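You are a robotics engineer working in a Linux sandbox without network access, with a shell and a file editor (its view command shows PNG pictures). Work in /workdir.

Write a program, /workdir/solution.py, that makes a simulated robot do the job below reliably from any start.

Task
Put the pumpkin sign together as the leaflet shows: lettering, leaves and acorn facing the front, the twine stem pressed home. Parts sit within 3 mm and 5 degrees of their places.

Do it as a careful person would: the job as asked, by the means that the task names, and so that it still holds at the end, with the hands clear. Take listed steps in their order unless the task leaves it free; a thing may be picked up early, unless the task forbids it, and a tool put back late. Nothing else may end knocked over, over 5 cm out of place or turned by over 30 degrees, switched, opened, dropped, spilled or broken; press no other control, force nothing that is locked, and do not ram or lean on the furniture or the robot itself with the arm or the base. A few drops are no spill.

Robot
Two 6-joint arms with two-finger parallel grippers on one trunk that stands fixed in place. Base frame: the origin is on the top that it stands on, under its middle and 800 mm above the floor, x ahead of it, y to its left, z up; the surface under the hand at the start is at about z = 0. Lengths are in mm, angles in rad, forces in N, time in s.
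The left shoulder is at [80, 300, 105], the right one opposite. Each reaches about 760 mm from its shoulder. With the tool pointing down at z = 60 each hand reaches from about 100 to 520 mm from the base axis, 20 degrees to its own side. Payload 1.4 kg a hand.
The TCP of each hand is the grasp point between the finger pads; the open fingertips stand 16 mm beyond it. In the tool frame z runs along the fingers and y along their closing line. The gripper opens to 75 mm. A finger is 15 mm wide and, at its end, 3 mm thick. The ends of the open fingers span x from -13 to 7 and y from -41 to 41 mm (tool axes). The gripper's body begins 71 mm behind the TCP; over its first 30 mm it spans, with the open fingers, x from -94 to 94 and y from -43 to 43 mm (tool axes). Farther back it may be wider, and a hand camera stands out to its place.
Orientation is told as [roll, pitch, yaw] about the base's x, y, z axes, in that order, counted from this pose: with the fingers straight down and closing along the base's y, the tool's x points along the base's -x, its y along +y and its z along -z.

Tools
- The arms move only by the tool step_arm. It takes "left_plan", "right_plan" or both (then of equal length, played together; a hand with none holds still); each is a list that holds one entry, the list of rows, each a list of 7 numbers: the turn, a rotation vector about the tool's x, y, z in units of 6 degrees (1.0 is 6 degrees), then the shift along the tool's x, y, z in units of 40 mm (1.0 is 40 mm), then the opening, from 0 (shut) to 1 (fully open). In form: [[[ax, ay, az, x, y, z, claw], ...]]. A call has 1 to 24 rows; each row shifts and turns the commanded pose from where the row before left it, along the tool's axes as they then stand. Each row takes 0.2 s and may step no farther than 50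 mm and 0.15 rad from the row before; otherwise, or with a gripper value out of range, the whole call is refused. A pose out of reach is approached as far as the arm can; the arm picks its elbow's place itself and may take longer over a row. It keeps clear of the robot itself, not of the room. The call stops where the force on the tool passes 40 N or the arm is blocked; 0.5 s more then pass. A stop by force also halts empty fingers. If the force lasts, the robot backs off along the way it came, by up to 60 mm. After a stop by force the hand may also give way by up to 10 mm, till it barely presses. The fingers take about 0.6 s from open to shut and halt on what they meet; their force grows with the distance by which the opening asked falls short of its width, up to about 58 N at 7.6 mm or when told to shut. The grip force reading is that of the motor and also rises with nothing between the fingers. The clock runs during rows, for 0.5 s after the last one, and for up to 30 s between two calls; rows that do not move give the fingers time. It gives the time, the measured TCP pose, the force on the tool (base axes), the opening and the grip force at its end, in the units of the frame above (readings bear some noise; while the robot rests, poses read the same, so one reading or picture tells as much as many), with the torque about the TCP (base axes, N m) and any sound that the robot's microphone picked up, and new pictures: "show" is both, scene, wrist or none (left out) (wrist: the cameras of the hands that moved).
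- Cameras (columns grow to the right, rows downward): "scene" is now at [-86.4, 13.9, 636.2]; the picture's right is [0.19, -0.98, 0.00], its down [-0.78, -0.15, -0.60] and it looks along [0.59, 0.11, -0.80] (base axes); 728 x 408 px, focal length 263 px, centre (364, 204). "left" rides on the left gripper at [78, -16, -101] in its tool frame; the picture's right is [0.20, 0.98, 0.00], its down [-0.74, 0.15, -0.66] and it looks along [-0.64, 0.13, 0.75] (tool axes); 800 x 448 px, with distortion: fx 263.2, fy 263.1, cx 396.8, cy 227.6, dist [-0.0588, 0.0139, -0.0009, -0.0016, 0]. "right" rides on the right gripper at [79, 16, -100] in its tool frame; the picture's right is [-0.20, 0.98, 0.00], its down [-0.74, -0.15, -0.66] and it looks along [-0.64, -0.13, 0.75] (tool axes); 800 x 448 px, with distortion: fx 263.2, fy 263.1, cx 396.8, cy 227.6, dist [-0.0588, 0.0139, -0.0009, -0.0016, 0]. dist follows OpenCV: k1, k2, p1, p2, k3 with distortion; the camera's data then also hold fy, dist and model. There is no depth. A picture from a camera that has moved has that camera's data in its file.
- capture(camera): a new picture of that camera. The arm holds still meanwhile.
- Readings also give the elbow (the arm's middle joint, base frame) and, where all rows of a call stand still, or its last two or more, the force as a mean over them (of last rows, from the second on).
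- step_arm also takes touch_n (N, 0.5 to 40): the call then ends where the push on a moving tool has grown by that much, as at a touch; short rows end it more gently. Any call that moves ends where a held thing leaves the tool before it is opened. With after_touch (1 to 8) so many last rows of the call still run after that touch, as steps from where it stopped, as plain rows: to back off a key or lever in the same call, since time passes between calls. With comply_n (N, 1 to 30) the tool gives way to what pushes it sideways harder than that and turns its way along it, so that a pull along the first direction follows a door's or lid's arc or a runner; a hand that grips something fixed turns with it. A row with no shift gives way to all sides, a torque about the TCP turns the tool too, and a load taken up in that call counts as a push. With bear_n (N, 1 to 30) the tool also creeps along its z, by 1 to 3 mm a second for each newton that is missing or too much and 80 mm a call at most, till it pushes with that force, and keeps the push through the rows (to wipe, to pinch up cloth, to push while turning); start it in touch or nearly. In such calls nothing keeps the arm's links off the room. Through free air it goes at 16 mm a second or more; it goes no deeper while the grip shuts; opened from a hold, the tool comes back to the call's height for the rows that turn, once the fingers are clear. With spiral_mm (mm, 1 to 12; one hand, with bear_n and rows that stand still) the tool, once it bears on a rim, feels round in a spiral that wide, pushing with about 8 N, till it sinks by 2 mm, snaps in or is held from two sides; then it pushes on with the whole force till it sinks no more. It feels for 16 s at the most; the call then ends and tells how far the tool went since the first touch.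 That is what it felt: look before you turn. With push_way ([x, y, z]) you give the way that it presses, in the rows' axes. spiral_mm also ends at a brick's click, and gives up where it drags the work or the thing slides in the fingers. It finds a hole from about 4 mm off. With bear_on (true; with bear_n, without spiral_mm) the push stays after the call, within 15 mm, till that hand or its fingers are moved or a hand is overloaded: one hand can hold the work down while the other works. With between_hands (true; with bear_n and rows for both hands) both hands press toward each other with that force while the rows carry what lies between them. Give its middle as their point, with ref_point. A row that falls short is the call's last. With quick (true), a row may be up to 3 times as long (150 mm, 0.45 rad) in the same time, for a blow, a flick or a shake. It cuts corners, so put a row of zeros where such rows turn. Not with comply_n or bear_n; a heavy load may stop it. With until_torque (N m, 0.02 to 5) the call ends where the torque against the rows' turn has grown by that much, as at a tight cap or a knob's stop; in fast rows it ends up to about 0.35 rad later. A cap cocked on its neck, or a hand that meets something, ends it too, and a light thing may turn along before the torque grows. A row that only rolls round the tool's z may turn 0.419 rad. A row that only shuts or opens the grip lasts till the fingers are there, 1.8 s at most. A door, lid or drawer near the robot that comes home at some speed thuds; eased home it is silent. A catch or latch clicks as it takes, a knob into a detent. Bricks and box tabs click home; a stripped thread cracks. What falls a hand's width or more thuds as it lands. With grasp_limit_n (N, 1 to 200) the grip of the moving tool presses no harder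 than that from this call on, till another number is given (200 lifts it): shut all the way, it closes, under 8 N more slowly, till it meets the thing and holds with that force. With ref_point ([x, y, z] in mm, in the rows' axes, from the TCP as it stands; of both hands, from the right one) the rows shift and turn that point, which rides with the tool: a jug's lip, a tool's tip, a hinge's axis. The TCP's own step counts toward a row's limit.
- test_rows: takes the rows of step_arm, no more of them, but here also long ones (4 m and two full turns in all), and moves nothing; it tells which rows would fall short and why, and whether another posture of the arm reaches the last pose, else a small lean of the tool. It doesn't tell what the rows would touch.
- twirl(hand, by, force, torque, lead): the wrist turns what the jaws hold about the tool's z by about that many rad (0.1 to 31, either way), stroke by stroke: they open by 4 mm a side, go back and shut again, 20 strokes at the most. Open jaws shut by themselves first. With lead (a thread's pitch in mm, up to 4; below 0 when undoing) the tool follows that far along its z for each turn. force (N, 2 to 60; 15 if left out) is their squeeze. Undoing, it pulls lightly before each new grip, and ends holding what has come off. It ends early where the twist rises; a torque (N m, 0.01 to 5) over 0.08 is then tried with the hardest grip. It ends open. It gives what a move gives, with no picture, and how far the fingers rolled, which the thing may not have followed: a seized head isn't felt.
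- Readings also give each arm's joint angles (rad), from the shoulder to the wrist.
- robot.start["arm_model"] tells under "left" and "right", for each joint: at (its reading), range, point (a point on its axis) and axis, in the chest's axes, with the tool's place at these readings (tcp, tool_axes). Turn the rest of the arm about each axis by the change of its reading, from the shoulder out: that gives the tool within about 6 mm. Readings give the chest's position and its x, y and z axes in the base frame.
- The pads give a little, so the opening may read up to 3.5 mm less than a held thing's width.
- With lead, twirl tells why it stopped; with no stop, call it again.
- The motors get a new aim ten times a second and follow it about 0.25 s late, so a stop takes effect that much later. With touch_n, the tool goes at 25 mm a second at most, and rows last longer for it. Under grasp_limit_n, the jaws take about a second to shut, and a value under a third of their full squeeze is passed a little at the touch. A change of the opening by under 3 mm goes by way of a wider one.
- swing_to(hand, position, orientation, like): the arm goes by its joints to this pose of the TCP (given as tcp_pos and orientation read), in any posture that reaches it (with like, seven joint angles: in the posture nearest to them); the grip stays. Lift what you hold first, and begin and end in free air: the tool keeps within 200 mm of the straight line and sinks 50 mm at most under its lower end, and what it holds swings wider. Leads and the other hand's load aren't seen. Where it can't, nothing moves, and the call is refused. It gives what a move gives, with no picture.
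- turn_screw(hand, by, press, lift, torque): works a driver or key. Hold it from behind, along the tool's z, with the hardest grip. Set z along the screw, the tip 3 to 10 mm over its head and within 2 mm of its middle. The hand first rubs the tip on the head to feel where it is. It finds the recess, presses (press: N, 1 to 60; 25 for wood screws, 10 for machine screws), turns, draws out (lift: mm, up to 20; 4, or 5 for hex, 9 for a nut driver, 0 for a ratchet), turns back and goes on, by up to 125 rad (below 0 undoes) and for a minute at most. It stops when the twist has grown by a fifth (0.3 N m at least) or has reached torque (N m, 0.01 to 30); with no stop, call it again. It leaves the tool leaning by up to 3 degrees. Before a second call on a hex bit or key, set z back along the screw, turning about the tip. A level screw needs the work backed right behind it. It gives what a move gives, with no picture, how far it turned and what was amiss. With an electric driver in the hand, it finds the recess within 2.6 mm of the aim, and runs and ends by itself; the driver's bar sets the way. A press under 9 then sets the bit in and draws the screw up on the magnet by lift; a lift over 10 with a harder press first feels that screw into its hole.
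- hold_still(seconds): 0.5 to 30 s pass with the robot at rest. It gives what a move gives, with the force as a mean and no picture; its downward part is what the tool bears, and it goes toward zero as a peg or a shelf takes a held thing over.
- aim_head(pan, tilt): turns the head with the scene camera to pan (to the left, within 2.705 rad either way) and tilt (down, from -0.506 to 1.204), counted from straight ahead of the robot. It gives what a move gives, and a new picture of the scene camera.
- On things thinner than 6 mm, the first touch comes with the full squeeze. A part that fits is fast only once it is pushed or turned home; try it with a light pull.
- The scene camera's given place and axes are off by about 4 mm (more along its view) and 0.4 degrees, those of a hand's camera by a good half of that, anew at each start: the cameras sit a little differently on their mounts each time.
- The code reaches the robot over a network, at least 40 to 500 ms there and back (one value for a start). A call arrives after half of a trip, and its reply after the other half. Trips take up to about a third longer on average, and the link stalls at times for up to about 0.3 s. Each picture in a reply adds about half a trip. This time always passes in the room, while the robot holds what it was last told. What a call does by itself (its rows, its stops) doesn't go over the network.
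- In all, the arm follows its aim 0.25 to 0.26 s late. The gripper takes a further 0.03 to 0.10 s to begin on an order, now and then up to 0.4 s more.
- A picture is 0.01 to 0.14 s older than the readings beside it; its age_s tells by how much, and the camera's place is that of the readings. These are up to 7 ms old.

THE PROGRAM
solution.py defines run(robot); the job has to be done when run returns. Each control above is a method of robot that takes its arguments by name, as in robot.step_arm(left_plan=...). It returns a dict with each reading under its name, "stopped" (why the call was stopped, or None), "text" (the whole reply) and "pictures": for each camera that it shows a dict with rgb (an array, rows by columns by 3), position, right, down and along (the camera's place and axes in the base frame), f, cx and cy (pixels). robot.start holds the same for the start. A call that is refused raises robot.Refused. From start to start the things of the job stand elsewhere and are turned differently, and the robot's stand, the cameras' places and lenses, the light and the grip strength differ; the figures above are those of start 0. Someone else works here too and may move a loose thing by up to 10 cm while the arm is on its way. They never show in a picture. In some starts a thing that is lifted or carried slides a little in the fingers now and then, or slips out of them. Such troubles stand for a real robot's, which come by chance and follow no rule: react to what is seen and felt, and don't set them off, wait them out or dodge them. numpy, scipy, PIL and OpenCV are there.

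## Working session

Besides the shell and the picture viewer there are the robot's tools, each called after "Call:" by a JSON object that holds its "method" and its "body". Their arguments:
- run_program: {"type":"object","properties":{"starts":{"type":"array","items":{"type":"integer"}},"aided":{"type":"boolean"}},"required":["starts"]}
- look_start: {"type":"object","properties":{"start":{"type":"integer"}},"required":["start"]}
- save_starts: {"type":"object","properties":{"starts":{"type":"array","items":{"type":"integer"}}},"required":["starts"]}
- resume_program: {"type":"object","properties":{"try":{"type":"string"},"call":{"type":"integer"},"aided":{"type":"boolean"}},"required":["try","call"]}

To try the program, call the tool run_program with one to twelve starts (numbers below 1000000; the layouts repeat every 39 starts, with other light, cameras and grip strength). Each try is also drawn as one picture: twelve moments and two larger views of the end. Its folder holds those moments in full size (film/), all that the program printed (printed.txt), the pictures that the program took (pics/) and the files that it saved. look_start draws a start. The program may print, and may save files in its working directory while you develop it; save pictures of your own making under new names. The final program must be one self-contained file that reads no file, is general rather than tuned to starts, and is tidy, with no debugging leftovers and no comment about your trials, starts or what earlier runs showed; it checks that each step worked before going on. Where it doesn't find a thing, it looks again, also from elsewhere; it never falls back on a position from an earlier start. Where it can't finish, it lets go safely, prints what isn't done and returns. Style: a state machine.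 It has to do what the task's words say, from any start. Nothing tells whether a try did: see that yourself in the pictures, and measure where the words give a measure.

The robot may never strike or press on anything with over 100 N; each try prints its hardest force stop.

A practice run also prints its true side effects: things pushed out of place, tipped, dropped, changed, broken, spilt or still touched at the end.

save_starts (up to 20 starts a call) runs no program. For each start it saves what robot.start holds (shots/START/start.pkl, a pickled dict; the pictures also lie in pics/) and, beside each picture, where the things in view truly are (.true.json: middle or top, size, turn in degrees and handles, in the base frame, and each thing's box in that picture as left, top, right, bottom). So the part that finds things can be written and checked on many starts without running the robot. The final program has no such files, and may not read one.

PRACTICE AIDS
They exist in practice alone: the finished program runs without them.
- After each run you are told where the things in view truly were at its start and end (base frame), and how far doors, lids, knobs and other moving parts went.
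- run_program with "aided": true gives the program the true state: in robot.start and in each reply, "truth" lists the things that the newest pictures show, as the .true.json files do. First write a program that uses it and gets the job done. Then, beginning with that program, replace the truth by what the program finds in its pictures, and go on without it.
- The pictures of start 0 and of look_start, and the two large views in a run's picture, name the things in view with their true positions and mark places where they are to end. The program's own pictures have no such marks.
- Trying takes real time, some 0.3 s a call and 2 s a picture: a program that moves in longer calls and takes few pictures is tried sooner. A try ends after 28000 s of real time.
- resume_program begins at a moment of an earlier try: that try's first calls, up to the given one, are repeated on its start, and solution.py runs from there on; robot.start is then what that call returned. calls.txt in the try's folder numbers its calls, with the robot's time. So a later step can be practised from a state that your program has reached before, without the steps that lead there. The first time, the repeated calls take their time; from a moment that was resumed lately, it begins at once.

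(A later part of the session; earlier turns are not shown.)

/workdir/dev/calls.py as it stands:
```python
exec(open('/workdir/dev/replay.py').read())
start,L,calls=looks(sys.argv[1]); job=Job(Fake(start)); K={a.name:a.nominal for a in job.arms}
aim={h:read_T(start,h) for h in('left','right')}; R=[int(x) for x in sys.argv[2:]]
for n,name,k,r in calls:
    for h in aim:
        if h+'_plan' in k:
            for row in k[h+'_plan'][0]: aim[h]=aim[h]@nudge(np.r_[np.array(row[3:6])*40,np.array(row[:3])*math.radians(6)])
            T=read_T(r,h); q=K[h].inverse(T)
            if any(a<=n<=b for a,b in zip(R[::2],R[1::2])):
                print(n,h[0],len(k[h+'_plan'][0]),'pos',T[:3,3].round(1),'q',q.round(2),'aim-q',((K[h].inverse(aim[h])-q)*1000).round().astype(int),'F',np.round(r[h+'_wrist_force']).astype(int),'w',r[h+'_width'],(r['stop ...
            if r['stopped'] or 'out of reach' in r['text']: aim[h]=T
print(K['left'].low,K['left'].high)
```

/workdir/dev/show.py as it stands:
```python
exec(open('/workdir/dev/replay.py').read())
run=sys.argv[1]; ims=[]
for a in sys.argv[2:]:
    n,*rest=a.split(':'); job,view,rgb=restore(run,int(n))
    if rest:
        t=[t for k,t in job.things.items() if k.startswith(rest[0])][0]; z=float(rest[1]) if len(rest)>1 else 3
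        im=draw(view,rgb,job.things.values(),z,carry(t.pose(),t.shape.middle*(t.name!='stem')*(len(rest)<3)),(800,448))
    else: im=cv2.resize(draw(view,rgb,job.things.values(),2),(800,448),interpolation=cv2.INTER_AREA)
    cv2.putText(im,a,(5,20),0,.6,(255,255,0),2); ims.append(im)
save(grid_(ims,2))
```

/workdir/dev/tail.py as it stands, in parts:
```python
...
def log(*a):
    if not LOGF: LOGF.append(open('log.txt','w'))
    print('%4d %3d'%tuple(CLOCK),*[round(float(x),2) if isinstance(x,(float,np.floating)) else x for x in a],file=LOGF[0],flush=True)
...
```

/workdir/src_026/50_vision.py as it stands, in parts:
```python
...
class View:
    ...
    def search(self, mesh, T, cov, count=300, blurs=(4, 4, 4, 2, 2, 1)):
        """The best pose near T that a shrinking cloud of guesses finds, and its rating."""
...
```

View /workdir/v/a.jpg

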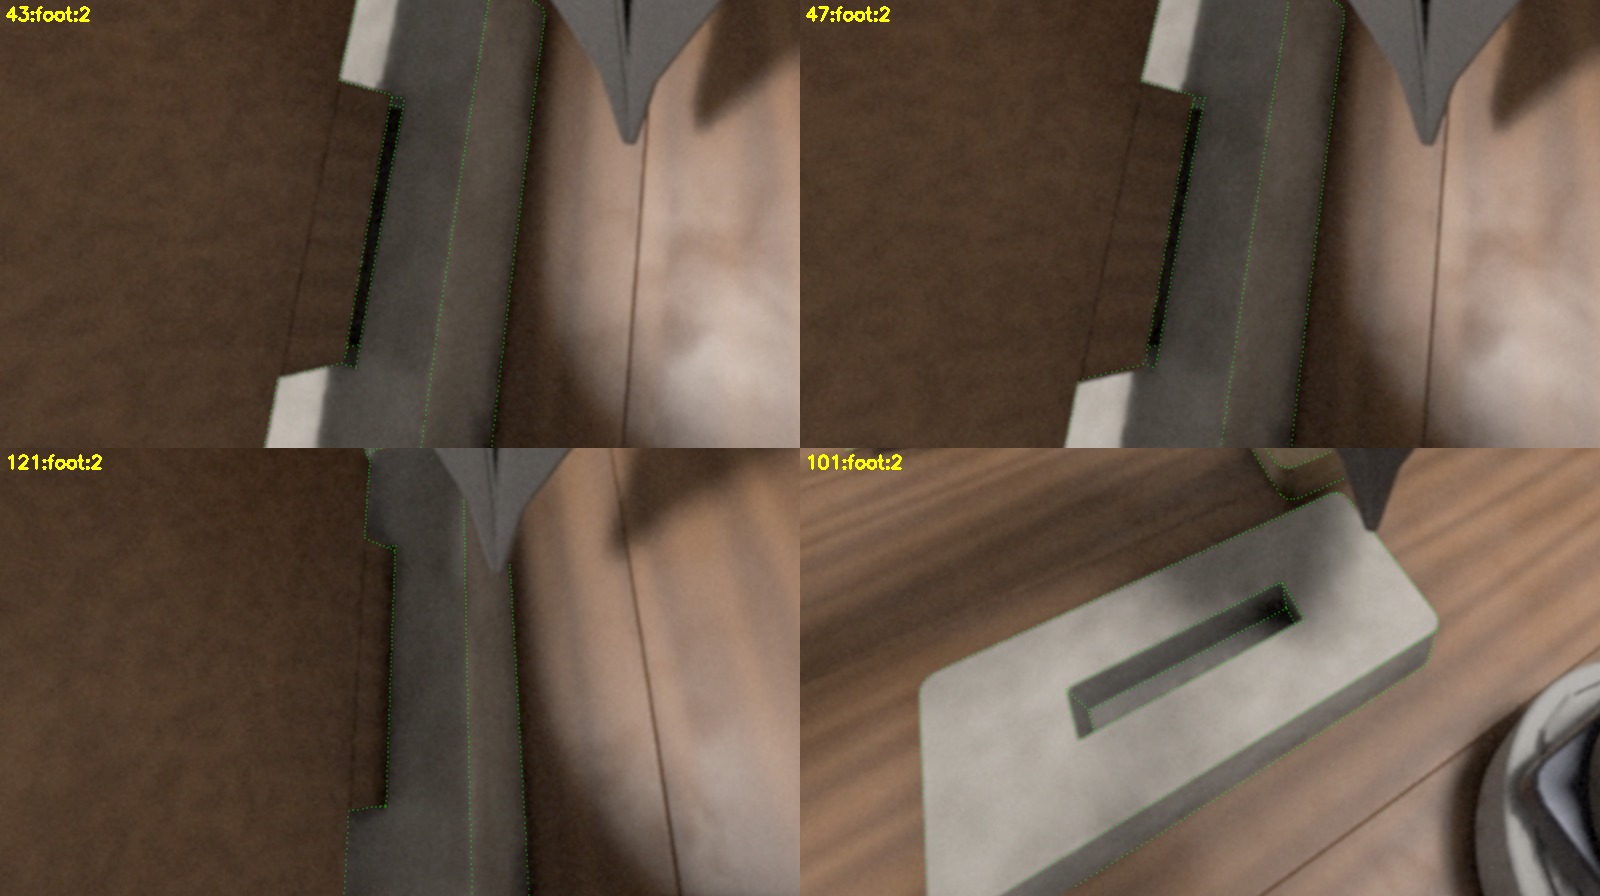

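```bash
cd /workdir; sed -n 150,345p runs/026_start175/log.txt | grep -v look | cut -c1-100 | awk 'NR%1==0' | head -150; grep -n "^ *[0-9]* *[0-9]* site" runs/026_start175/log.txt
```

```text
 229 379   down 7 [-1.54  0.02 18.05] [1.37 0.07] [-1.2 -3.2  2. ]
 230 380   down 7 [-1.2  -1.96 18.13] [1.99 0.06] [3.1 4.1 0.7]
 231 381   down 7 [-0.73  0.25 18.02] [2.47 0.84] [-0.3  2.5  0.5]
 232 381   down 7 [-1.62 -0.62 17.94] [2.76 0.74] [-2.7 -7.8  0.8]
 233 382   down 7 [-0.45 -1.1  17.89] [3.41 0.99] [ 3.2  5.4 -0.7]
 234 383   down 7 [ 0.4   0.34 18.12] [3.59 1.43] [-0.9  2.7 -0.2]
 235 384   down 7 [-1.01 -1.53 17.83] [3.43 1.29] [ 0.2 -2.8 -4.4]
 236 385   down 7 [ 1.84 -0.58 18.72] [3.84 1.91] [ 1.3  3.6 -2. ]
 237 386   down 7 [ 0.57  0.23 17.94] [3.1  2.14] [-4.  -3.3 -3.1]
 238 386   down 7 [-0.5  -1.27 17.74] [2.87 2.05] [ 0.2 -2.8 -2.2]
 241 387    at [ 0.16  0.2  19.75] [0.74 0.59 0.7 ] [-0.5 -3.8 -2.7]
 247 394       settle 6 0.6 [-0.42  0.76  0.99]
 250 395    at [-1.36 -0.15 24.4 ] [-0.08  0.29 -0.05] [ 1.3  0.4 -1.3]
 254 400       settle 4 0.6 [ 0.52 -0.07  0.39]
 257 401    at [ 0.01  0.67 22.84] [ 0.07 -0.   -0.14] [ 1.2  1.6 -1. ]
 258 403   down -0.5 [ 0.57  1.45 21.15] [ 0.37 -0.1 ] [ 0.2  0.9 -0.9]
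 259 404   down 2 [-0.11 -0.72 18.62] [ 0.14 -0.68] [ 1.5 -1.4  1.7]
 260 405   down 4.5 [-0.13  0.14 18.37] [ 0.18 -0.39] [-0.7 -3.5  2.7]
 261 406   down 7 [-1.84 -0.64 18.63] [ 0.23 -0.44] [-0.6 -3.9  3.5]
 262 406   down 7 [-1.5   0.67 18.49] [ 0.97 -0.19] [-3.1 -4.3  1.7]
 263 407   down 7 [-1.85 -1.02 18.63] [ 1.57 -0.45] [2.7 0.4 0.1]
 264 408   down 7 [-1.18  1.28 19.  ] [ 2.31 -0.05] [ 0.1  4.7 -0.3]
 265 409   down 7 [-1.55 -0.15 18.32] [ 2.78 -0.56] [-0.8 -2.9  0.6]
 266 410   down 7 [-0.31 -0.78 18.75] [ 3.4 -0.5] [ 3.2  3.6 -0.4]
 267 410   down 7 [-0.07  1.18 18.08] [ 3.52 -0.19] [-2.1  0.9  0.7]
 268 411   down 7 [-0.59 -0.82 18.45] [ 3.55 -0.66] [ 0.1 -6.2 -2.8]
 269 412   down 7 [-0.44  0.03 18.4 ] [ 3.79 -0.33] [1.9 3.  0.2]
 270 413   down 7 [-0.22  1.16 18.23] [ 3.96 -0.34] [-3.1 -4.7 -2.2]
 271 414   down 7 [-1.69 -1.03 18.18] [ 4.   -0.81] [ 0.1 -0.8 -1.1]
 274 415    at [-0.31 -0.38 18.84] [ 0.34  0.35 -0.2 ] [-0.1 -3.7 -2.8]
 280 422       settle 6 0.6 [-1.44  0.48  0.68]
 283 423    at [-0.64 -1.86 23.89] [-0.21  0.16  0.59] [-0.1  0.  -0.7]
 286 427       settle 3 0.6 [-0.33  0.03  0.08]
 289 428    at [-0.06  0.03 22.73] [-0.16 -0.04  0.13] [-0.5  1.2 -1. ]
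 290 430   down -0.5 [ 0.1  -0.55 22.23] [ 0.31 -0.03] [ 0.2 -0.3  0.3]
 291 431   down 2 [-0.14 -0.3  19.27] [0.27 0.52] [ 0.5 -0.5  2.5]
 292 432   down 4.5 [-0.94  0.02 19.37] [0.32 0.96] [-0.5 -0.8  3.2]
 293 433   down 7 [-1.65  0.27 19.34] [0.7  1.27] [-1.8 -1.5  4.9]
 294 433   down 7 [-1.77  0.24 19.34] [1.36 1.48] [-2.2 -2.   2.5]
 295 434   down 7 [-1.37 -1.02 19.37] [2.07 1.7 ] [ 0.6 -0.9 -3. ]
 296 435   down 7 [ 0.06  0.35 18.89] [2.61 2.43] [-2.   0.6  2. ]
 297 436   down 7 [-1.75 -1.52 19.25] [2.59 2.61] [-0.7 -6.1 -2.9]
 298 437   down 7 [ 0.04  0.39 19.1 ] [3.29 3.54] [2.2 5.2 0.8]
 299 438   down 7 [ 0.44  0.79 18.83] [3.27 3.7 ] [-2.6 -1.  -0.5]
 300 438   down 7 [-1.58 -1.22 18.69] [3.09 3.71] [-0.9 -7.1 -2.9]
 301 439   down 7 [ 0.25  1.22 19.11] [3.72 4.  ] [ 0.   4.  -0.4]
 302 440   down 7 [ 0.92  1.12 18.77] [3.63 3.83] [-3.1 -1.6 -0.4]
 303 441   down 7 [-0.2  -1.32 18.48] [3.26 3.7 ] [-0.1 -3.7 -2.2]
 306 442    at [ 0.85  0.86 20.31] [0.32 0.38 0.93] [ 0.4 -2.9 -1.7]
 312 448       settle 6 0.6 [-0.35 -0.21 -0.5 ]
 315 450    at [-0.22 -2.5  22.56] [-0.17  0.01  0.22] [-0.3  0.7 -4.1]
 321 456       settle 6 0.6 [-0.66  0.17  0.67]
 324 457    at [-0.42 -1.57 23.37] [-0.09  0.06  0.16] [ 0.1  1.4 -3.3]
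 325 460       settle 1 0.6 [0.11 0.47 0.66]
 328 461    at [-0.45 -0.66 23.1 ] [-0.05  0.08 -0.04] [ 0.8  2.2 -1.7]
 329 463   down -0.5 [ 0.2  -0.15 20.09] [0.35 0.8 ] [-0.2 -0.8  0.6]
 330 464   down 2 [ 0.01  0.16 19.51] [0.28 0.54] [-0.4 -0.6  0.9]
 331 465   down 4.5 [-0.27 -1.25 19.2 ] [0.27 0.15] [ 2.1 -0.7  1.3]
 332 466   down 7 [-0.7  0.1 18.8] [0.38 0.33] [-1.6 -2.1  3.2]
 333 466   down 7 [-0.7  0.1 18.8] [ 0.66 -0.03] [-1.3 -3.3  3.8]
 334 467   down 7 [-0.83 -1.17 18.69] [ 0.94 -0.39] [ 2.6 -0.6  1.1]
 335 468   down 7 [-1.02  0.73 18.64] [ 1.27 -0.24] [-1.4  2.   1.4]
 336 469   down 7 [-1.22 -1.44 18.66] [ 1.68 -0.85] [ 0.  -4.8  1.8]
 337 470   down 7 [-0.42 -1.45 18.43] [ 2.17 -0.6 ] [ 2.2  4.6 -0.1]
 338 470   down 7 [ 0.04  0.64 18.38] [ 2.34 -0.34] [-2.7 -0.8 -1.5]
 339 471   down 7 [-1.21 -1.59 18.38] [ 2.32 -0.91] [ 0.3 -5.2 -3.3]
 340 472   down 7 [ 0.16 -1.3  18.69] [ 2.81 -0.6 ] [ 2.1  4.1 -0.2]
 341 473   down 7 [ 0.44  0.31 18.53] [ 2.74 -0.4 ] [-3.7 -3.9 -3.3]
 342 474   down 7 [-0.16 -1.86 18.07] [ 2.57 -0.85] [ 0.5 -3.4 -1. ]
 345 475    at [ 0.6   0.19 19.39] [ 0.46  0.46 -0.06] [ 0.1 -2.8 -1.3]
 348 479       settle 3 0.6 [-0.11  0.14  0.75]
 351 480    at [ 0.65 -1.43 23.47] [-0.12  0.11  0.28] [ 0.5  0.6 -1.5]
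 354 483       settle 3 0.6 [-0.2  -0.21  0.26]
 357 485    at [ 1.05 -0.66 23.01] [-0.19  0.01  0.05] [-0.1  1.5 -1.3]
 358 487   down -0.5 [ 1.11 -1.34 21.15] [0.31 0.18] [1.4 1.  0.2]
 359 488   down 2 [ 1.24 -0.08 20.09] [0.27 0.72] [-1.3 -0.1  0.4]
 360 489   down 4.5 [ 0.25  0.32 18.94] [0.17 0.75] [-0.4 -0.8  0.4]
 361 489   down 7 [-0.22 -0.35 19.14] [0.47 0.62] [ 0.  -0.4  2. ]
 362 490   down 7 [-0.1   0.49 19.01] [0.96 0.76] [-2.1 -1.3  2.1]
 363 491   down 7 [-0.5  -0.35 19.37] [1.4  0.57] [0.3 1.3 0. ]
 364 492   down 7 [ 0.51  0.35 19.23] [2.   0.71] [0.1 4.1 0. ]
 365 492   down 7 [-0.51 -0.58 18.98] [2.19 0.57] [ 0.3 -0.6  0.7]
 366 493   down 7 [ 1.44 -0.38 19.06] [2.8 0.8] [ 1.7  3.9 -2.1]
 367 494   down 7 [ 1.68  0.61 18.79] [2.62 0.95] [-1.3  0.4  0.7]
 368 495   down 7 [ 0.42 -1.6  18.96] [2.35 0.71] [ 0.3 -3.6 -3.4]
 369 496   down 7 [ 0.32 -1.51 19.01] [2.58 1.35] [ 2.6  1.6 -1.2]
 370 496   down 7 [ 0.71  0.31 18.67] [2.85 1.95] [-2.1 -2.2 -0.5]
 371 497   down 7 [-0.2  -1.55 18.76] [2.97 1.83] [-0.9 -3.6 -3.5]
 374 498    at [ 0.09  0.42 20.17] [0.35 0.87 0.65] [-0.9 -2.9 -2.7]
 377 502       settle 3 0.6 [-0.27 -0.19  0.14]
 380 503    at [-1.16 -1.37 22.84] [-0.32  0.04 -0.03] [-1.2  0.1 -1.4]
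 382 506       settle 2 0.6 [-0.33 -0.11  0.21]
 385 507    at [-1.01 -0.73 22.75] [-0.27 -0.    0.01] [-1.3  2.3 -2.9]
 386 510   down -0.5 [-0.89 -1.3  21.73] [0.17 0.49] [ 0.2 -0.7 -3.2]
 387 511   down 2 [-0.24 -0.06 19.85] [0.12 1.01] [-0.6 -1.5  0.4]
 388 512   down 4.5 [-0.68 -0.19 19.83] [-0.18  1.04] [-0.5 -3.8  3.5]
 389 512   down 7 [-3.06  0.35 20.34] [-0.31  1.11] [-2.2 -2.4  3.9]
 390 513   down 7 [-3.28  0.29 20.37] [0.51 0.97] [-1.  -3.5  3.2]
 391 514   down 7 [-3.41 -0.05 20.44] [1.43 0.86] [-0.4 -0.9  2.5]
 392 515   down 7 [-1.1   1.03 19.75] [2.39 0.87] [-1.   4.2 -0.6]
 393 516   down 7 [-2.88 -0.65 19.49] [2.43 0.46] [-0.1 -4.7  1.2]
 394 516   down 7 [-0.93 -0.87 19.56] [3.18 0.72] [ 2.5  4.  -1.3]
 395 517   down 7 [-0.42  0.94 19.54] [3.16 1.07] [-1.6  1.4  0.4]
 396 518   down 7 [-1.01 -0.64 19.45] [2.92 0.69] [-0.2 -6.8 -0.5]
 397 519   down 7 [-0.98 -0.68 19.03] [2.93 0.95] [ 2.   2.3 -0.6]
 398 520   down 7 [-0.96  1.24 19.2 ] [2.92 1.22] [-3.7 -3.5 -2.4]
 399 520   down 7 [-1.58 -1.17 18.64] [2.9  0.72] [-0.2 -3.4  0.1]
 401 522    discover foot 0.42 -0.02 0.43 [ 99.97 150.39  24.95] [-0. -0.  1.]
 402 522    at [ 0.75  0.51 19.5 ] [ 0.3  -0.1   0.21] [-0.6 -3.2 -0.9]
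 405 527       settle 3 0.6 [0.19 0.24 0.81]
 408 528    at [-0.23  0.49 23.03] [-0.32 -0.03  0.02] [-1.2  2.2 -2.1]
 413 534       settle 5 0.6 [ 0.16 -0.26 -0.45]
 416 535    at [ 0.33  1.21 21.98] [-0.25 -0.14 -0.06] [-0.7  1.5 -2.2]
 417 538   down -0.5 [-0.75  2.63 22.14] [-0.23  0.78] [-2.  -0.2  1.5]
 418 538   down 2 [-1.04  0.23 19.94] [0.07 0.37] [ 1.3 -2.   3.7]
 419 539   down 4.5 [-1.47  1.36 20.08] [0.48 0.92] [-1.6 -0.3  1.3]
 420 540   down 7 [-1.73  0.46 19.73] [1.07 1.01] [-0.4 -4.6  0.2]
 421 541   down 7 [-1.84  1.54 19.91] [1.76 1.47] [-2.6 -0.8  2.4]
 422 542   down 7 [-1.26 -0.52 20.34] [2.5  1.49] [ 1.5  2.6 -2. ]
 423 542   down 7 [-0.17  1.17 19.41] [3.   2.34] [0.  3.2 0.8]
 424 543   down 7 [-0.71  0.62 19.21] [3.07 2.51] [-2.7 -2.9 -3.3]
 425 544   down 7 [-0.02  0.94 20.26] [3.36 2.9 ] [ 0.2  4.2 -1.3]
 426 545   down 7 [ 0.63  1.63 19.52] [3.36 3.17] [-2.   1.6  0.5]
 427 546   down 7 [-0.33 -0.19 19.43] [3.11 3.16] [-2.8 -5.8 -2.7]
 428 546   down 7 [ 0.8   1.44 19.49] [3.25 3.87] [ 0.7  1.8 -1.9]
 429 547   down 7 [ 0.95  1.33 19.33] [2.92 3.94] [-4.3 -3.2 -3.2]
 430 548   down 7 [-0.86 -0.52 19.01] [2.55 4.  ] [-0.5 -3.9 -2.7]
 433 549    at [-1.47 -1.58 19.6 ] [-0.69  0.86  0.98] [-0.8 -3.7 -2.1]
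 435 553       settle 2 0.6 [-0.06  0.37  1.86]
 438 554    at [-0.5  -0.36 24.71] [ 0.45  0.09 -0.25] [ 0.3 -2.8 -3.5]
 440 557       settle 2 0.6 [-0.47 -0.14  0.41]
 443 558    at [ 0.03 -2.6  23.24] [0.12 0.05 0.35] [ 0.6 -0.1 -0.8]
 444 560       settle 1 0.6 [-0.02 -0.13  0.5 ]
 447 561    at [ 0.18 -1.56 22.97] [ 0.12 -0.04 -0.06] [ 0.  -0.9 -3.2]
 448 564   down -0.5 [ 0.69  0.01 21.33] [0.44 1.26] [-0.7  0.7  1.5]
 449 565   down 2 [ 1.15 -1.47 20.09] [0.16 0.62] [-0.4 -0.6  0.3]
 450 566   down 4.5 [-0.79 -0.81 18.3 ] [-0.3   0.56] [-1.4 -2.   1.7]
 451 566   down 7 [-1.26 -1.71 17.99] [0.02 0.25] [-0.6 -2.6  2.7]
 452 567   down 7 [-1.07 -0.43 18.19] [0.52 0.29] [-1.7 -2.3  3.5]
 453 568   down 7 [-1.25 -1.96 18.2 ] [ 0.95 -0.18] [2.5 0.  1.9]
 454 569   down 7 [-1.13 -0.44 18.02] [ 1.45 -0.04] [-0.1  5.6 -0.6]
 455 570   down 7 [-1.37 -1.7  18.01] [ 1.9 -0.5] [-2.2 -2.2  2. ]
 456 570   down 7 [-0.53 -1.91 18.24] [ 2.45 -0.46] [4.7 4.1 0.2]
 457 571   down 7 [ 0.01 -0.31 17.52] [ 2.66 -0.33] [-2.2  1.3  1.2]
 458 572   down 7 [-0.51 -2.19 17.72] [ 2.66 -0.85] [-1.7 -4.4 -3.4]
 459 573   down 7 [ 0.62 -0.89 18.16] [ 2.86 -0.62] [ 2.6  6.5 -2.3]
 460 573   down 7 [ 0.45 -0.35 18.21] [ 2.62 -0.9 ] [-1.1 -0.3 -3.3]
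 461 574   down 7 [-1.35 -2.6  17.5 ] [ 2.44 -1.4 ] [ 2.3 -2.8 -1.9]
33:  35 109 site [130. 100.   0.]
```

```bash
cd /workdir; cat > dev/st1.py <<'E'
import glob,re,collections,sys
S=collections.defaultdict(list)
for f in sorted(glob.glob('runs/02[3-9]_*/log.txt')):
    part=None;n=0;d=0
    for l in open(f):
        m=re.search(r'STATE (\w+) (.*)',l)
        if m:
            if part: S[part].append((n,d,f[5:-8]))
            part=m.group(2).strip() if m.group(1)=='insert' else None; n=0;d=0
        if 'down -0.5' in l: n+=1
        if '  down ' in l: d+=1
for p,v in S.items():
    print(p,sorted(collections.Counter(n for n,_,_ in v).items()),[(n,f) for n,_,f in v if n>3])
E
python dev/st1.py; grep -n -E "TROUBLE" runs/026_start166/log.txt; grep -n -B12 -m2 "TROUBLE something" runs/026_start166/log.txt | cut -c1-150
```

```text
board [(0, 5), (1, 43), (2, 4), (3, 1), (9, 1)] [(9, '026_start175')]
stem [(1, 48)] []
acorn spray [(0, 1), (1, 45), (2, 1)] []
leaf spray [(0, 1), (1, 44), (2, 2)] []
80: 122 341 TROUBLE something is in the way of the left hand
92: 142 381 TROUBLE something is in the way of the left hand
104: 160 420 TROUBLE something is in the way of the left hand
116: 178 458 TROUBLE something is in the way of the left hand
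128: 198 499 TROUBLE something is in the way of the left hand
68- 107 319 take left board width 17.7 18 miss [ 0.17 -0.53  0.93  0.   -0.   -0.  ]
69- 111 323       settle 1 2.5 [-1.11 -0.18 -1.69]
70- 111 323 lifted [-1.11 -0.18 27.31] [-4.2 -0.3 -4.8] 17.7
71- 113 324    look 27 left board:0.80/0.18/2.0 foot:0.81/0.30/1.4 leafl:1.00/0.91/1.3 tray:0.98/0.22/1.4 
72- 114 324    look 28 scene foot:1.00/0.53/0.1 leafl:1.00/0.56/0.2 tray:0.92/0.40/0.1 rest:0.99/0.47/0.1 board:0.90/0.09/0.3 
73- 114 324 STATE deliver board
74- 114 324 deliver 2.97
75- 114 324 STATE insert board
76- 115 324    look 29 scene foot:1.00/0.53/0.0 leafl:1.00/0.56/0.2 tray:0.92/0.40/0.0 rest:1.00/0.49/0.1 board:0.91/0.09/0.1 
77- 118 334    look 30 left tray:0.99/0.75/0.6 
78- 119 334    regain board 0.59 0.69 0.73 [  7.89 -15.81 -12.68  -0.05  -0.07   0.09]
79- 119 334    look 31 scene foot:0.95/0.35/0.0 leafl:1.00/0.39/0.1 tray:0.77/0.26/0.0 MISSED board
80: 122 341 TROUBLE something is in the way of the left hand
81- 122 341 STATE recover board
82- 131 358    look 32 right foot:0.97/0.59/0.4 tray:0.78/0.49/0.3 leaf:0.92/0.40/0.3 
83- 131 358 STATE choose board
84- 131 358 STATE deliver board
85- 131 358 deliver 2.97
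86- 131 358 STATE insert board
87- 135 368    regain board 0.63 0.62 0.74 [ 5.96 24.85 -1.21  0.26 -0.07  0.05]
88- 135 368    look 33 scene leafl:1.00/0.59/0.1 foot:0.99/0.53/0.0 tray:0.93/0.41/0.0 rest:0.98/0.46/0.0 MISSED board
89- 138 376    look 34 left tray:0.99/0.72/0.7 
90- 139 376    regain board 0.65 0.75 0.64 [ -4.35 -27.45  -1.28  -0.15   0.03   0.07]
91- 139 376    look 35 scene foot:0.92/0.38/0.0 leafl:1.00/0.38/0.1 tray:0.79/0.25/0.0 MISSED board
92: 142 381 TROUBLE something is in the way of the left hand
```

```bash
cd /workdir; sed -n 1,70p runs/026_start166/log.txt | cut -c1-170; sed -n 92,190p runs/026_start166/log.txt | cut -c1-170
```

```text
   0   0 STATE wake None
   4   7    look 0 left  
   8  15    look 1 right  
   9  18 STATE survey None
  11  19    look 2 scene  
  11  19    discover foot 1.0 0.57 1.0 [220.34 136.64  28.51] [-0.  0.  1.]
  11  19    discover tray 0.93 0.45 1.0 [329.55 -83.2   22.23] [0. 0. 1.]
  11  19    discover rest 0.96 0.35 1.0 [308.34 363.91  20.21] [-0.  0.  1.]
  11  19    discover leaflet 1.0 0.66 1.0 [563.9  154.39 133.04] [-0.01 -0.5   0.87]
  14  30    look 3 left board:0.91/0.24/13.2 leafl:0.99/0.81/10.7 rest:1.00/0.62/17.8 
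  17  35    look 4 scene leafl:1.00/0.67/0.9 foot:1.00/0.55/0.2 tray:0.96/0.45/0.6 board:0.95/0.21/0.4 rest:0.98/0.48/0.2 
  17  35 inspect stem [349.46 -16.09  65.43]
  20  60    look 5 right tray:1.00/0.79/10.7 leafl:1.00/0.74/16.1 
  20  60    discover stem 0.98 0.56 1.0 [364.3  -16.75  47.09] [-0.  0.  1.]
  23  69    look 6 right leafl:0.93/0.59/5.0 tray:0.99/0.73/1.3 rest:0.89/0.36/4.3 stem:0.78/0.24/2.1 board:0.96/0.26/4.4 
  23  69 inspect acorn spray [ 245.5  -706.06   18.06]
  27  79    look 7 right  
  27  79    discover acorn spray 0.34 0.04 1.0 [ 249.92 -718.1    47.25] [ 0.12 -0.38  0.92]
  30  93    look 8 right  
  30  93    discover acorn spray 0.4 0.07 1.0 [ 243.69 -706.68   45.8 ] [ 0.08 -0.47  0.88]
  30  93 inspect leaf spray [275.57 -88.87  51.39]
  34 112    look 9 right foot:0.97/0.46/1.7 tray:1.00/0.59/1.4 board:0.92/0.23/2.5 rest:0.88/0.37/2.6 
  34 112    discover leaf spray 0.91 0.51 0.98 [271.23 -95.41  66.91] [ 0.   -0.01  1.  ]
  37 128    look 10 right tray:0.98/0.58/1.6 foot:0.96/0.41/1.7 leaf:0.90/0.46/1.3 stem:0.93/0.14/1.8 rest:1.00/0.50/2.2 board:0.90/0.18/2.0 
  37 128 inspect acorn spray [ 504.63 -311.5    33.09]
  40 134    look 11 right leafl:1.00/0.66/2.3 
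  40 134    discover acorn spray 0.22 -0.19 1.0 [ 518.8  -316.13   31.26] [-0.62  0.61  0.49]
  43 151    look 12 right leafl:1.00/0.83/1.3 tray:0.97/0.32/1.2 rest:0.94/0.31/2.8 foot:0.95/0.44/2.1 board:0.98/0.23/2.7 
  43 151    discover acorn spray 0.0 0.0 0.0 [ 449.11 -360.75  112.95] [ 0.45  0.87 -0.22]
  47 176    look 13 right tray:1.00/0.42/1.1 leafl:0.99/0.65/1.5 leaf:0.81/-0.06/1.1 stem:0.87/0.24/1.3 
  50 194    look 14 right leafl:0.98/0.72/1.0 tray:1.00/0.61/0.6 
  54 211    look 15 left tray:0.87/0.32/6.6 leafl:1.00/0.90/5.1 stem:0.90/0.32/6.2 
  54 211 inspect acorn spray [354.12  92.32  26.33]
  57 233    look 16 left leafl:1.00/0.80/4.3 tray:0.96/0.30/3.1 rest:0.69/0.14/2.4 stem:0.94/0.29/2.9 board:0.65/0.12/2.4 
  57 233    discover acorn spray 0.74 0.4 1.0 [355.36  91.99  25.11] [-0.64  0.7   0.3 ]
  60 247    look 17 left acorn:0.68/0.33/1.9 rest:0.85/0.28/2.0 leafl:1.00/0.83/3.4 board:0.83/0.16/2.1 stem:0.95/0.16/2.5 
  60 247 STATE lay_out None
  60 247    site 150 0 2.11 2.01
  60 247 site [150.   0.   0.]
  60 247 STATE choose None
  60 247 STATE fetch foot
  63 253    look 18 left foot:0.97/0.57/0.5 tray:0.94/0.16/0.7 rest:0.91/0.39/0.7 leafl:1.00/0.80/0.9 
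  63 253 pick (np.float64(3.0), 'left', 29.5)
  67 260    look 19 left foot:0.92/0.51/1.0 acorn:0.70/-0.11/1.7 rest:0.96/0.32/1.9 leafl:1.00/0.97/2.5 
  68 262       settle 1 1.5 [-0.31  0.32 -0.15]
  70 264    look 20 left foot:0.94/0.48/0.4 acorn:0.71/-0.06/0.5 rest:0.95/0.25/0.5 leafl:1.00/1.01/0.6 
  71 266       settle 1 1.5 [-0.56  0.25 -0.11]
  72 267       settle 1 1.2 [-0.33  0.49 -0.06]
  73 269 take left foot width 29.4 29.5 miss [ 0.58 -0.11  0.06 -0.    0.   -0.  ]
  76 272       settle 1 2.5 [-0.94  1.71 -0.37]
  76 272 lifted [-0.94  1.71 16.63] [ -0.8  -0.5 -11.7] 29.4
  78 273    look 21 left foot:0.91/0.46/0.9 acorn:0.73/-0.06/1.7 rest:0.95/0.25/2.6 
  78 273 STATE deliver foot
  78 273 deliver 3.0
  81 279    look 22 left foot:0.88/0.36/0.0 tray:0.87/0.31/0.8 leaf:0.88/0.20/0.6 
  84 283       settle 3 2 [ 0.49  1.1  -0.42]
  86 287 set down [ 2.43 -0.95  1.2  -0.   -0.01 -0.  ] [0.6 0.  6.3]
  92 292    look 23 left foot:0.91/0.43/2.0 tray:0.92/0.29/2.1 leaf:0.89/0.20/2.0 
  92 292 STATE choose foot
  92 292 STATE fetch board
  96 301    look 24 left board:0.87/0.21/0.9 rest:0.71/0.23/0.9 leafl:1.00/0.96/0.9 
  96 301 pick (np.float64(1.8879973312923646), 'left', 18)
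 100 309    look 25 left board:0.84/0.28/1.1 leafl:0.99/0.82/1.4 foot:0.84/0.31/0.7 rest:1.00/0.65/1.0 tray:0.97/0.32/0.9 
 101 312       settle 1 1.5 [-0.02  0.34  0.21]
 103 313    look 26 left board:0.79/0.23/1.8 foot:0.82/0.28/1.2 leafl:1.00/0.91/2.3 rest:1.00/0.65/1.9 tray:0.95/0.40/2.0 
 105 316       settle 2 1.5 [-0.81  0.11 -0.47]
 106 317       settle 1 1.2 [-0.52 -0.17 -0.94]
 107 319 take left board width 17.7 18 miss [ 0.17 -0.53  0.93  0.   -0.   -0.  ]
 111 323       settle 1 2.5 [-1.11 -0.18 -1.69]
 111 323 lifted [-1.11 -0.18 27.31] [-4.2 -0.3 -4.8] 17.7
 142 381 TROUBLE something is in the way of the left hand
 142 381 STATE recover board
 150 397    look 36 right foot:0.93/0.57/0.7 tray:0.81/0.50/1.1 leaf:0.88/0.40/0.9 rest:0.96/0.47/2.2 
 150 397 STATE choose board
 150 397 STATE deliver board
 150 397 deliver 2.97
 150 397 STATE insert board
 153 406    regain board 0.61 0.68 0.78 [ 33.73  24.62 -17.64   0.22  -0.24  -0.02]
 153 406    look 37 scene leafl:1.00/0.58/0.1 foot:1.00/0.54/0.0 tray:0.94/0.41/0.0 rest:0.97/0.46/0.0 MISSED board
 156 414    look 38 left tray:0.99/0.69/1.6 
 157 414    regain board 0.6 0.67 0.8 [ 55.69 -13.92 -22.2   -0.1   -0.49  -0.  ]
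 157 414    look 39 scene foot:0.88/0.33/0.0 leafl:1.00/0.40/0.1 tray:0.87/0.25/0.0 MISSED board
 160 420 TROUBLE something is in the way of the left hand
 160 420 STATE recover board
 168 436    look 40 right foot:0.99/0.58/1.5 tray:0.82/0.27/1.3 
 168 436 STATE choose board
 168 436 STATE deliver board
 168 436 deliver 2.97
 168 436 STATE insert board
 171 444    regain board 0.57 0.6 0.84 [ 27.53  19.11 -14.08   0.21  -0.22   0.02]
 171 444    look 41 scene leafl:1.00/0.58/0.1 foot:0.99/0.54/0.0 tray:0.93/0.41/0.0 rest:0.97/0.45/0.0 MISSED board
 174 452    look 42 left tray:1.00/0.69/0.5 
 175 452    regain board 0.61 0.71 0.68 [  7.48 -21.88 -10.9   -0.13  -0.07   0.04]
 175 452    look 43 scene foot:0.92/0.33/0.0 leafl:0.98/0.38/0.1 tray:0.83/0.25/0.0 MISSED board
 178 458 TROUBLE something is in the way of the left hand
 178 458 STATE recover board
 187 475    look 44 right foot:0.98/0.59/0.6 tray:0.98/0.55/0.4 leaf:0.90/0.29/0.3 rest:0.89/0.44/1.5 
 187 475 STATE choose board
 187 475 STATE deliver board
 187 475 deliver 2.97
 187 475 STATE insert board
 191 485    regain board 0.54 0.56 0.8 [20.66 17.91 -8.35  0.21 -0.17  0.02]
 191 485    look 45 scene leafl:1.00/0.58/0.1 foot:1.00/0.53/0.0 tray:0.93/0.42/0.0 rest:0.98/0.47/0.0 MISSED board
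 194 493    look 46 left tray:0.99/0.67/0.7 
 195 493    regain board 0.63 0.73 0.66 [  5.72 -20.52 -10.    -0.13  -0.07   0.04]
 195 493    look 47 scene foot:0.92/0.32/0.0 leafl:0.98/0.39/0.1 tray:0.88/0.25/0.0 MISSED board
 198 499 TROUBLE something is in the way of the left hand
 198 499 STATE recover board
 207 516    look 48 right foot:0.99/0.60/0.6 tray:0.98/0.54/0.5 leaf:0.91/0.30/0.4 rest:0.94/0.53/1.1 
 207 516 STATE choose board
 207 516 STATE deliver board
 207 516 deliver 2.97
 207 516 STATE insert board
 210 525    regain board 0.6 0.59 0.77 [10.39 28.56 -3.67  0.27 -0.1   0.01]
 210 525    look 49 scene leafl:1.00/0.58/0.1 foot:1.00/0.54/0.0 tray:0.94/0.41/0.0 rest:0.97/0.42/0.0 MISSED board
 213 533    look 50 left tray:1.00/0.69/0.4 
 214 533    regain board 0.56 0.6 0.74 [ -0.53 -18.62  -8.22  -0.05   0.01   0.16]
 214 533    look 51 scene foot:0.91/0.41/0.0 leafl:0.98/0.39/0.0 tray:0.87/0.25/0.0 MISSED board
 216 538       settle 1 3 [ 0.59 -2.61  3.4 ]
 217 543 watcher [136.85 -52.85 210.92]
 219 544    look 52 right foot:0.66/0.04/2.2 tray:0.99/0.75/1.9 leaf:0.83/0.08/1.6 stem:0.97/0.53/1.9 
 220 548 watcher [ 171.94 -148.58  150.76]
 222 549    regain board 0.41 0.4 0.65 [  2.34   8.98 -15.69   0.07  -0.04   0.04]
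 222 549    look 53 right foot:0.68/0.01/1.6 leaf:0.80/0.08/1.5 tray:0.99/0.70/1.6 MISSED board
 224 562 watcher [ -57.31 -163.26  241.23]
 226 563    look 54 right foot:0.76/0.41/1.2 board:0.61/0.09/5.6 tray:0.99/0.51/1.3 leafl:1.00/0.70/1.6 
 227 563    regain board 0.81 0.94 0.64 [-13.04  -2.27  -7.33   0.02   0.08   0.02]
 227 563    look 55 scene foot:0.98/0.47/0.0 leafl:1.00/0.36/0.1 board:0.81/0.13/12.2 tray:0.88/0.22/0.0 rest:1.00/0.43/0.0 
 228 563    look 56 right foot:0.76/0.46/0.1 tray:0.94/0.45/0.1 board:0.70/0.16/9.7 leafl:1.00/0.69/0.2 
 229 563    look 57 left tray:0.77/0.43/5.8 leaf:0.78/0.13/5.4 
 229 563    at [-9.41 -1.7  23.37] [0.53 4.25 0.69] [ 0.1 -2.8  6.1]
 231 570       settle 2 1.5 [-0.26 -0.43 -0.79]
 233 571    look 58 right foot:0.77/0.44/0.7 board:0.61/0.11/3.2 tray:1.00/0.52/0.7 leafl:0.97/0.72/1.2 
 234 571    look 59 left board:0.82/0.21/3.7 tray:0.98/0.59/0.2 
 234 571    at [-2.67 -0.5  24.56] [-0.83  0.93 -0.47] [-0.1 -0.7 -4.4]
 240 579       settle 6 0.6 [-1.19  1.5  -1.72]
 242 580    look 60 right foot:0.73/0.45/0.5 board:0.77/0.13/1.1 tray:1.00/0.54/0.7 leafl:0.96/0.73/0.8 
 243 580    look 61 left board:0.84/0.21/0.3 tray:0.98/0.61/0.6 
 243 580    at [-2.27 -1.18 20.65] [-0.26  0.24 -0.05] [ 1.3 -4.5  0.7]
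 249 588       settle 6 0.6 [-0.33 -0.57  0.06]
 251 589    look 62 right foot:0.75/0.42/0.7 board:0.63/0.13/1.0 tray:0.99/0.55/1.1 leafl:0.97/0.73/1.6 
 252 589    look 63 left board:0.81/0.20/0.2 tray:1.00/0.62/0.7 
 252 589    at [ 0.44 -0.06 22.69] [-0.13 -0.1  -0.03] [ 0.2 -2.8  0. ]
 253 592   down -0.5 [-0.6  -0.2  19.54] [0. 0.] [ 0.5 -2.6 -1.5]
 254 593   down 2 [ 1.01  0.45 16.7 ] [0.24 0.08] [ 2.2 -5.6  1.5]
 255 594   down 4.5 [ 0.97 -0.74 14.56] [-0.17 -0.1 ] [ 3.2 -7.4  2.7]
 257 595    look 64 right foot:0.77/0.44/0.3 board:0.81/0.11/1.3 tray:1.00/0.53/0.3 leafl:0.99/0.74/0.2 
 258 595    look 65 left board:0.85/0.21/0.4 tray:0.96/0.59/1.1 leaf:0.89/0.22/1.0 
 258 595    at [ 1.04 -0.85 14.24] [-0.08 -0.36  0.09] [ 1.4 -4.7 -0.5]
 259 598   in 11.24 [ 0.82 -0.61 12.33] [ 0.8 -1.   1.1]
 260 599   in 8.24 [ 1.26 -0.1   8.26] [ 1.3 -4.6  0.3]
 261 600   in 5.24 [1.16 0.15 6.18] [ 1.3 -3.7 -0.5]
 262 601   in 2.24 [ 0.96 -0.07  3.04] [ 0.1  0.9 -0.4]
 262 601 STATE press board
 264 603    look 66 right foot:0.81/0.46/0.4 board:0.83/0.14/1.1 tray:0.98/0.50/0.4 leafl:1.00/0.72/0.4 
 265 603    look 67 left board:0.81/0.21/0.3 tray:0.98/0.51/1.3 leaf:0.84/0.26/1.2 
 265 603    at [ 0.6  -0.18  3.14] [ 0.01 -0.   -0.02] [ 0.9  1.4 -0.8]
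 267 607   push 3 [0.72 0.33 1.28] [-1.4  3.7 -0.9]
 269 608    look 68 right foot:0.78/0.47/0.4 board:0.85/0.15/2.8 tray:0.97/0.49/0.4 leafl:1.00/0.73/0.8 
 270 608    look 69 left board:0.83/0.23/1.2 tray:0.95/0.51/2.3 leaf:0.93/0.28/2.1 
 270 608    at [ 1.16 -0.12  1.02] [ 0.1  -0.45 -0.13] [-0.5 -0.1  1.6]
 271 612   push 6 [1.3  0.47 0.29] [-3.   6.   1.7]
 273 613    look 70 right foot:0.77/0.47/0.2 tray:0.96/0.50/0.2 board:0.85/0.15/1.1 leafl:1.00/0.73/0.3 
 274 613    look 71 left board:0.84/0.22/0.5 tray:0.96/0.50/1.8 leaf:0.90/0.25/1.7 
 274 613    at [ 1.05 -0.06  0.89] [ 0.08 -0.35 -0.11] [-1.6  3.7  4.2]
 274 613 STATE release board
 280 622    look 72 right board:0.78/0.16/0.7 foot:0.76/0.46/0.4 tray:0.92/0.57/0.6 leafl:0.99/0.77/1.1 rest:0.97/0.49/1.2 
 281 622    look 73 left board:0.89/0.27/0.9 tray:0.97/0.58/1.3 
 281 622    at [ 0.3  -0.18  0.14] [-0.43 -0.39 -0.08] [-0.8 -0.5 -1.3]
```

```bash
cd /workdir; python dev/show.py 026_start166 27 28 30 31 33 35; python dev/calls.py 026_start166 112 124
```

```text
116 l 20 pos [142.2 -74.4 234.1] q [-1.36  0.39  0.9   1.5   0.05  0.21] aim-q [ -4  -5   0  -1 -16  -8] F [-1  4 -4] w 17.7 
120 l 5 pos [141.8 -76.2 197.7] q [-1.36  0.28  1.22  1.26  0.05  0.21] aim-q [  2   0  25 -13 -12   2] F [ 2 -7  9] w 17.7 
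121 l 1 pos [143.6 -77.2 196.1] q [-1.35  0.28  1.22  1.25  0.05  0.21] aim-q [  0  17  21  -5 -20   9] F [-1  2  2] w 17.7 
122 l 1 pos [141.8 -79.4 194.8] q [-1.36  0.28  1.23  1.24  0.05  0.21] aim-q [  0  24  33   3 -25   9] F [ 1 -3  8] w 17.7 
124 l 1 pos [141.7 -78.5 204. ] q [-1.36  0.29  1.18  1.28  0.05  0.2 ] aim-q [ -1  28  26   7 -27   9] F [-2  8 -9] w 17.7 
[-2.4   -1.536  0.34  -1.536 -1.536 -2.059] [2.4   2.059 3.054 1.536 1.536 2.059]
```

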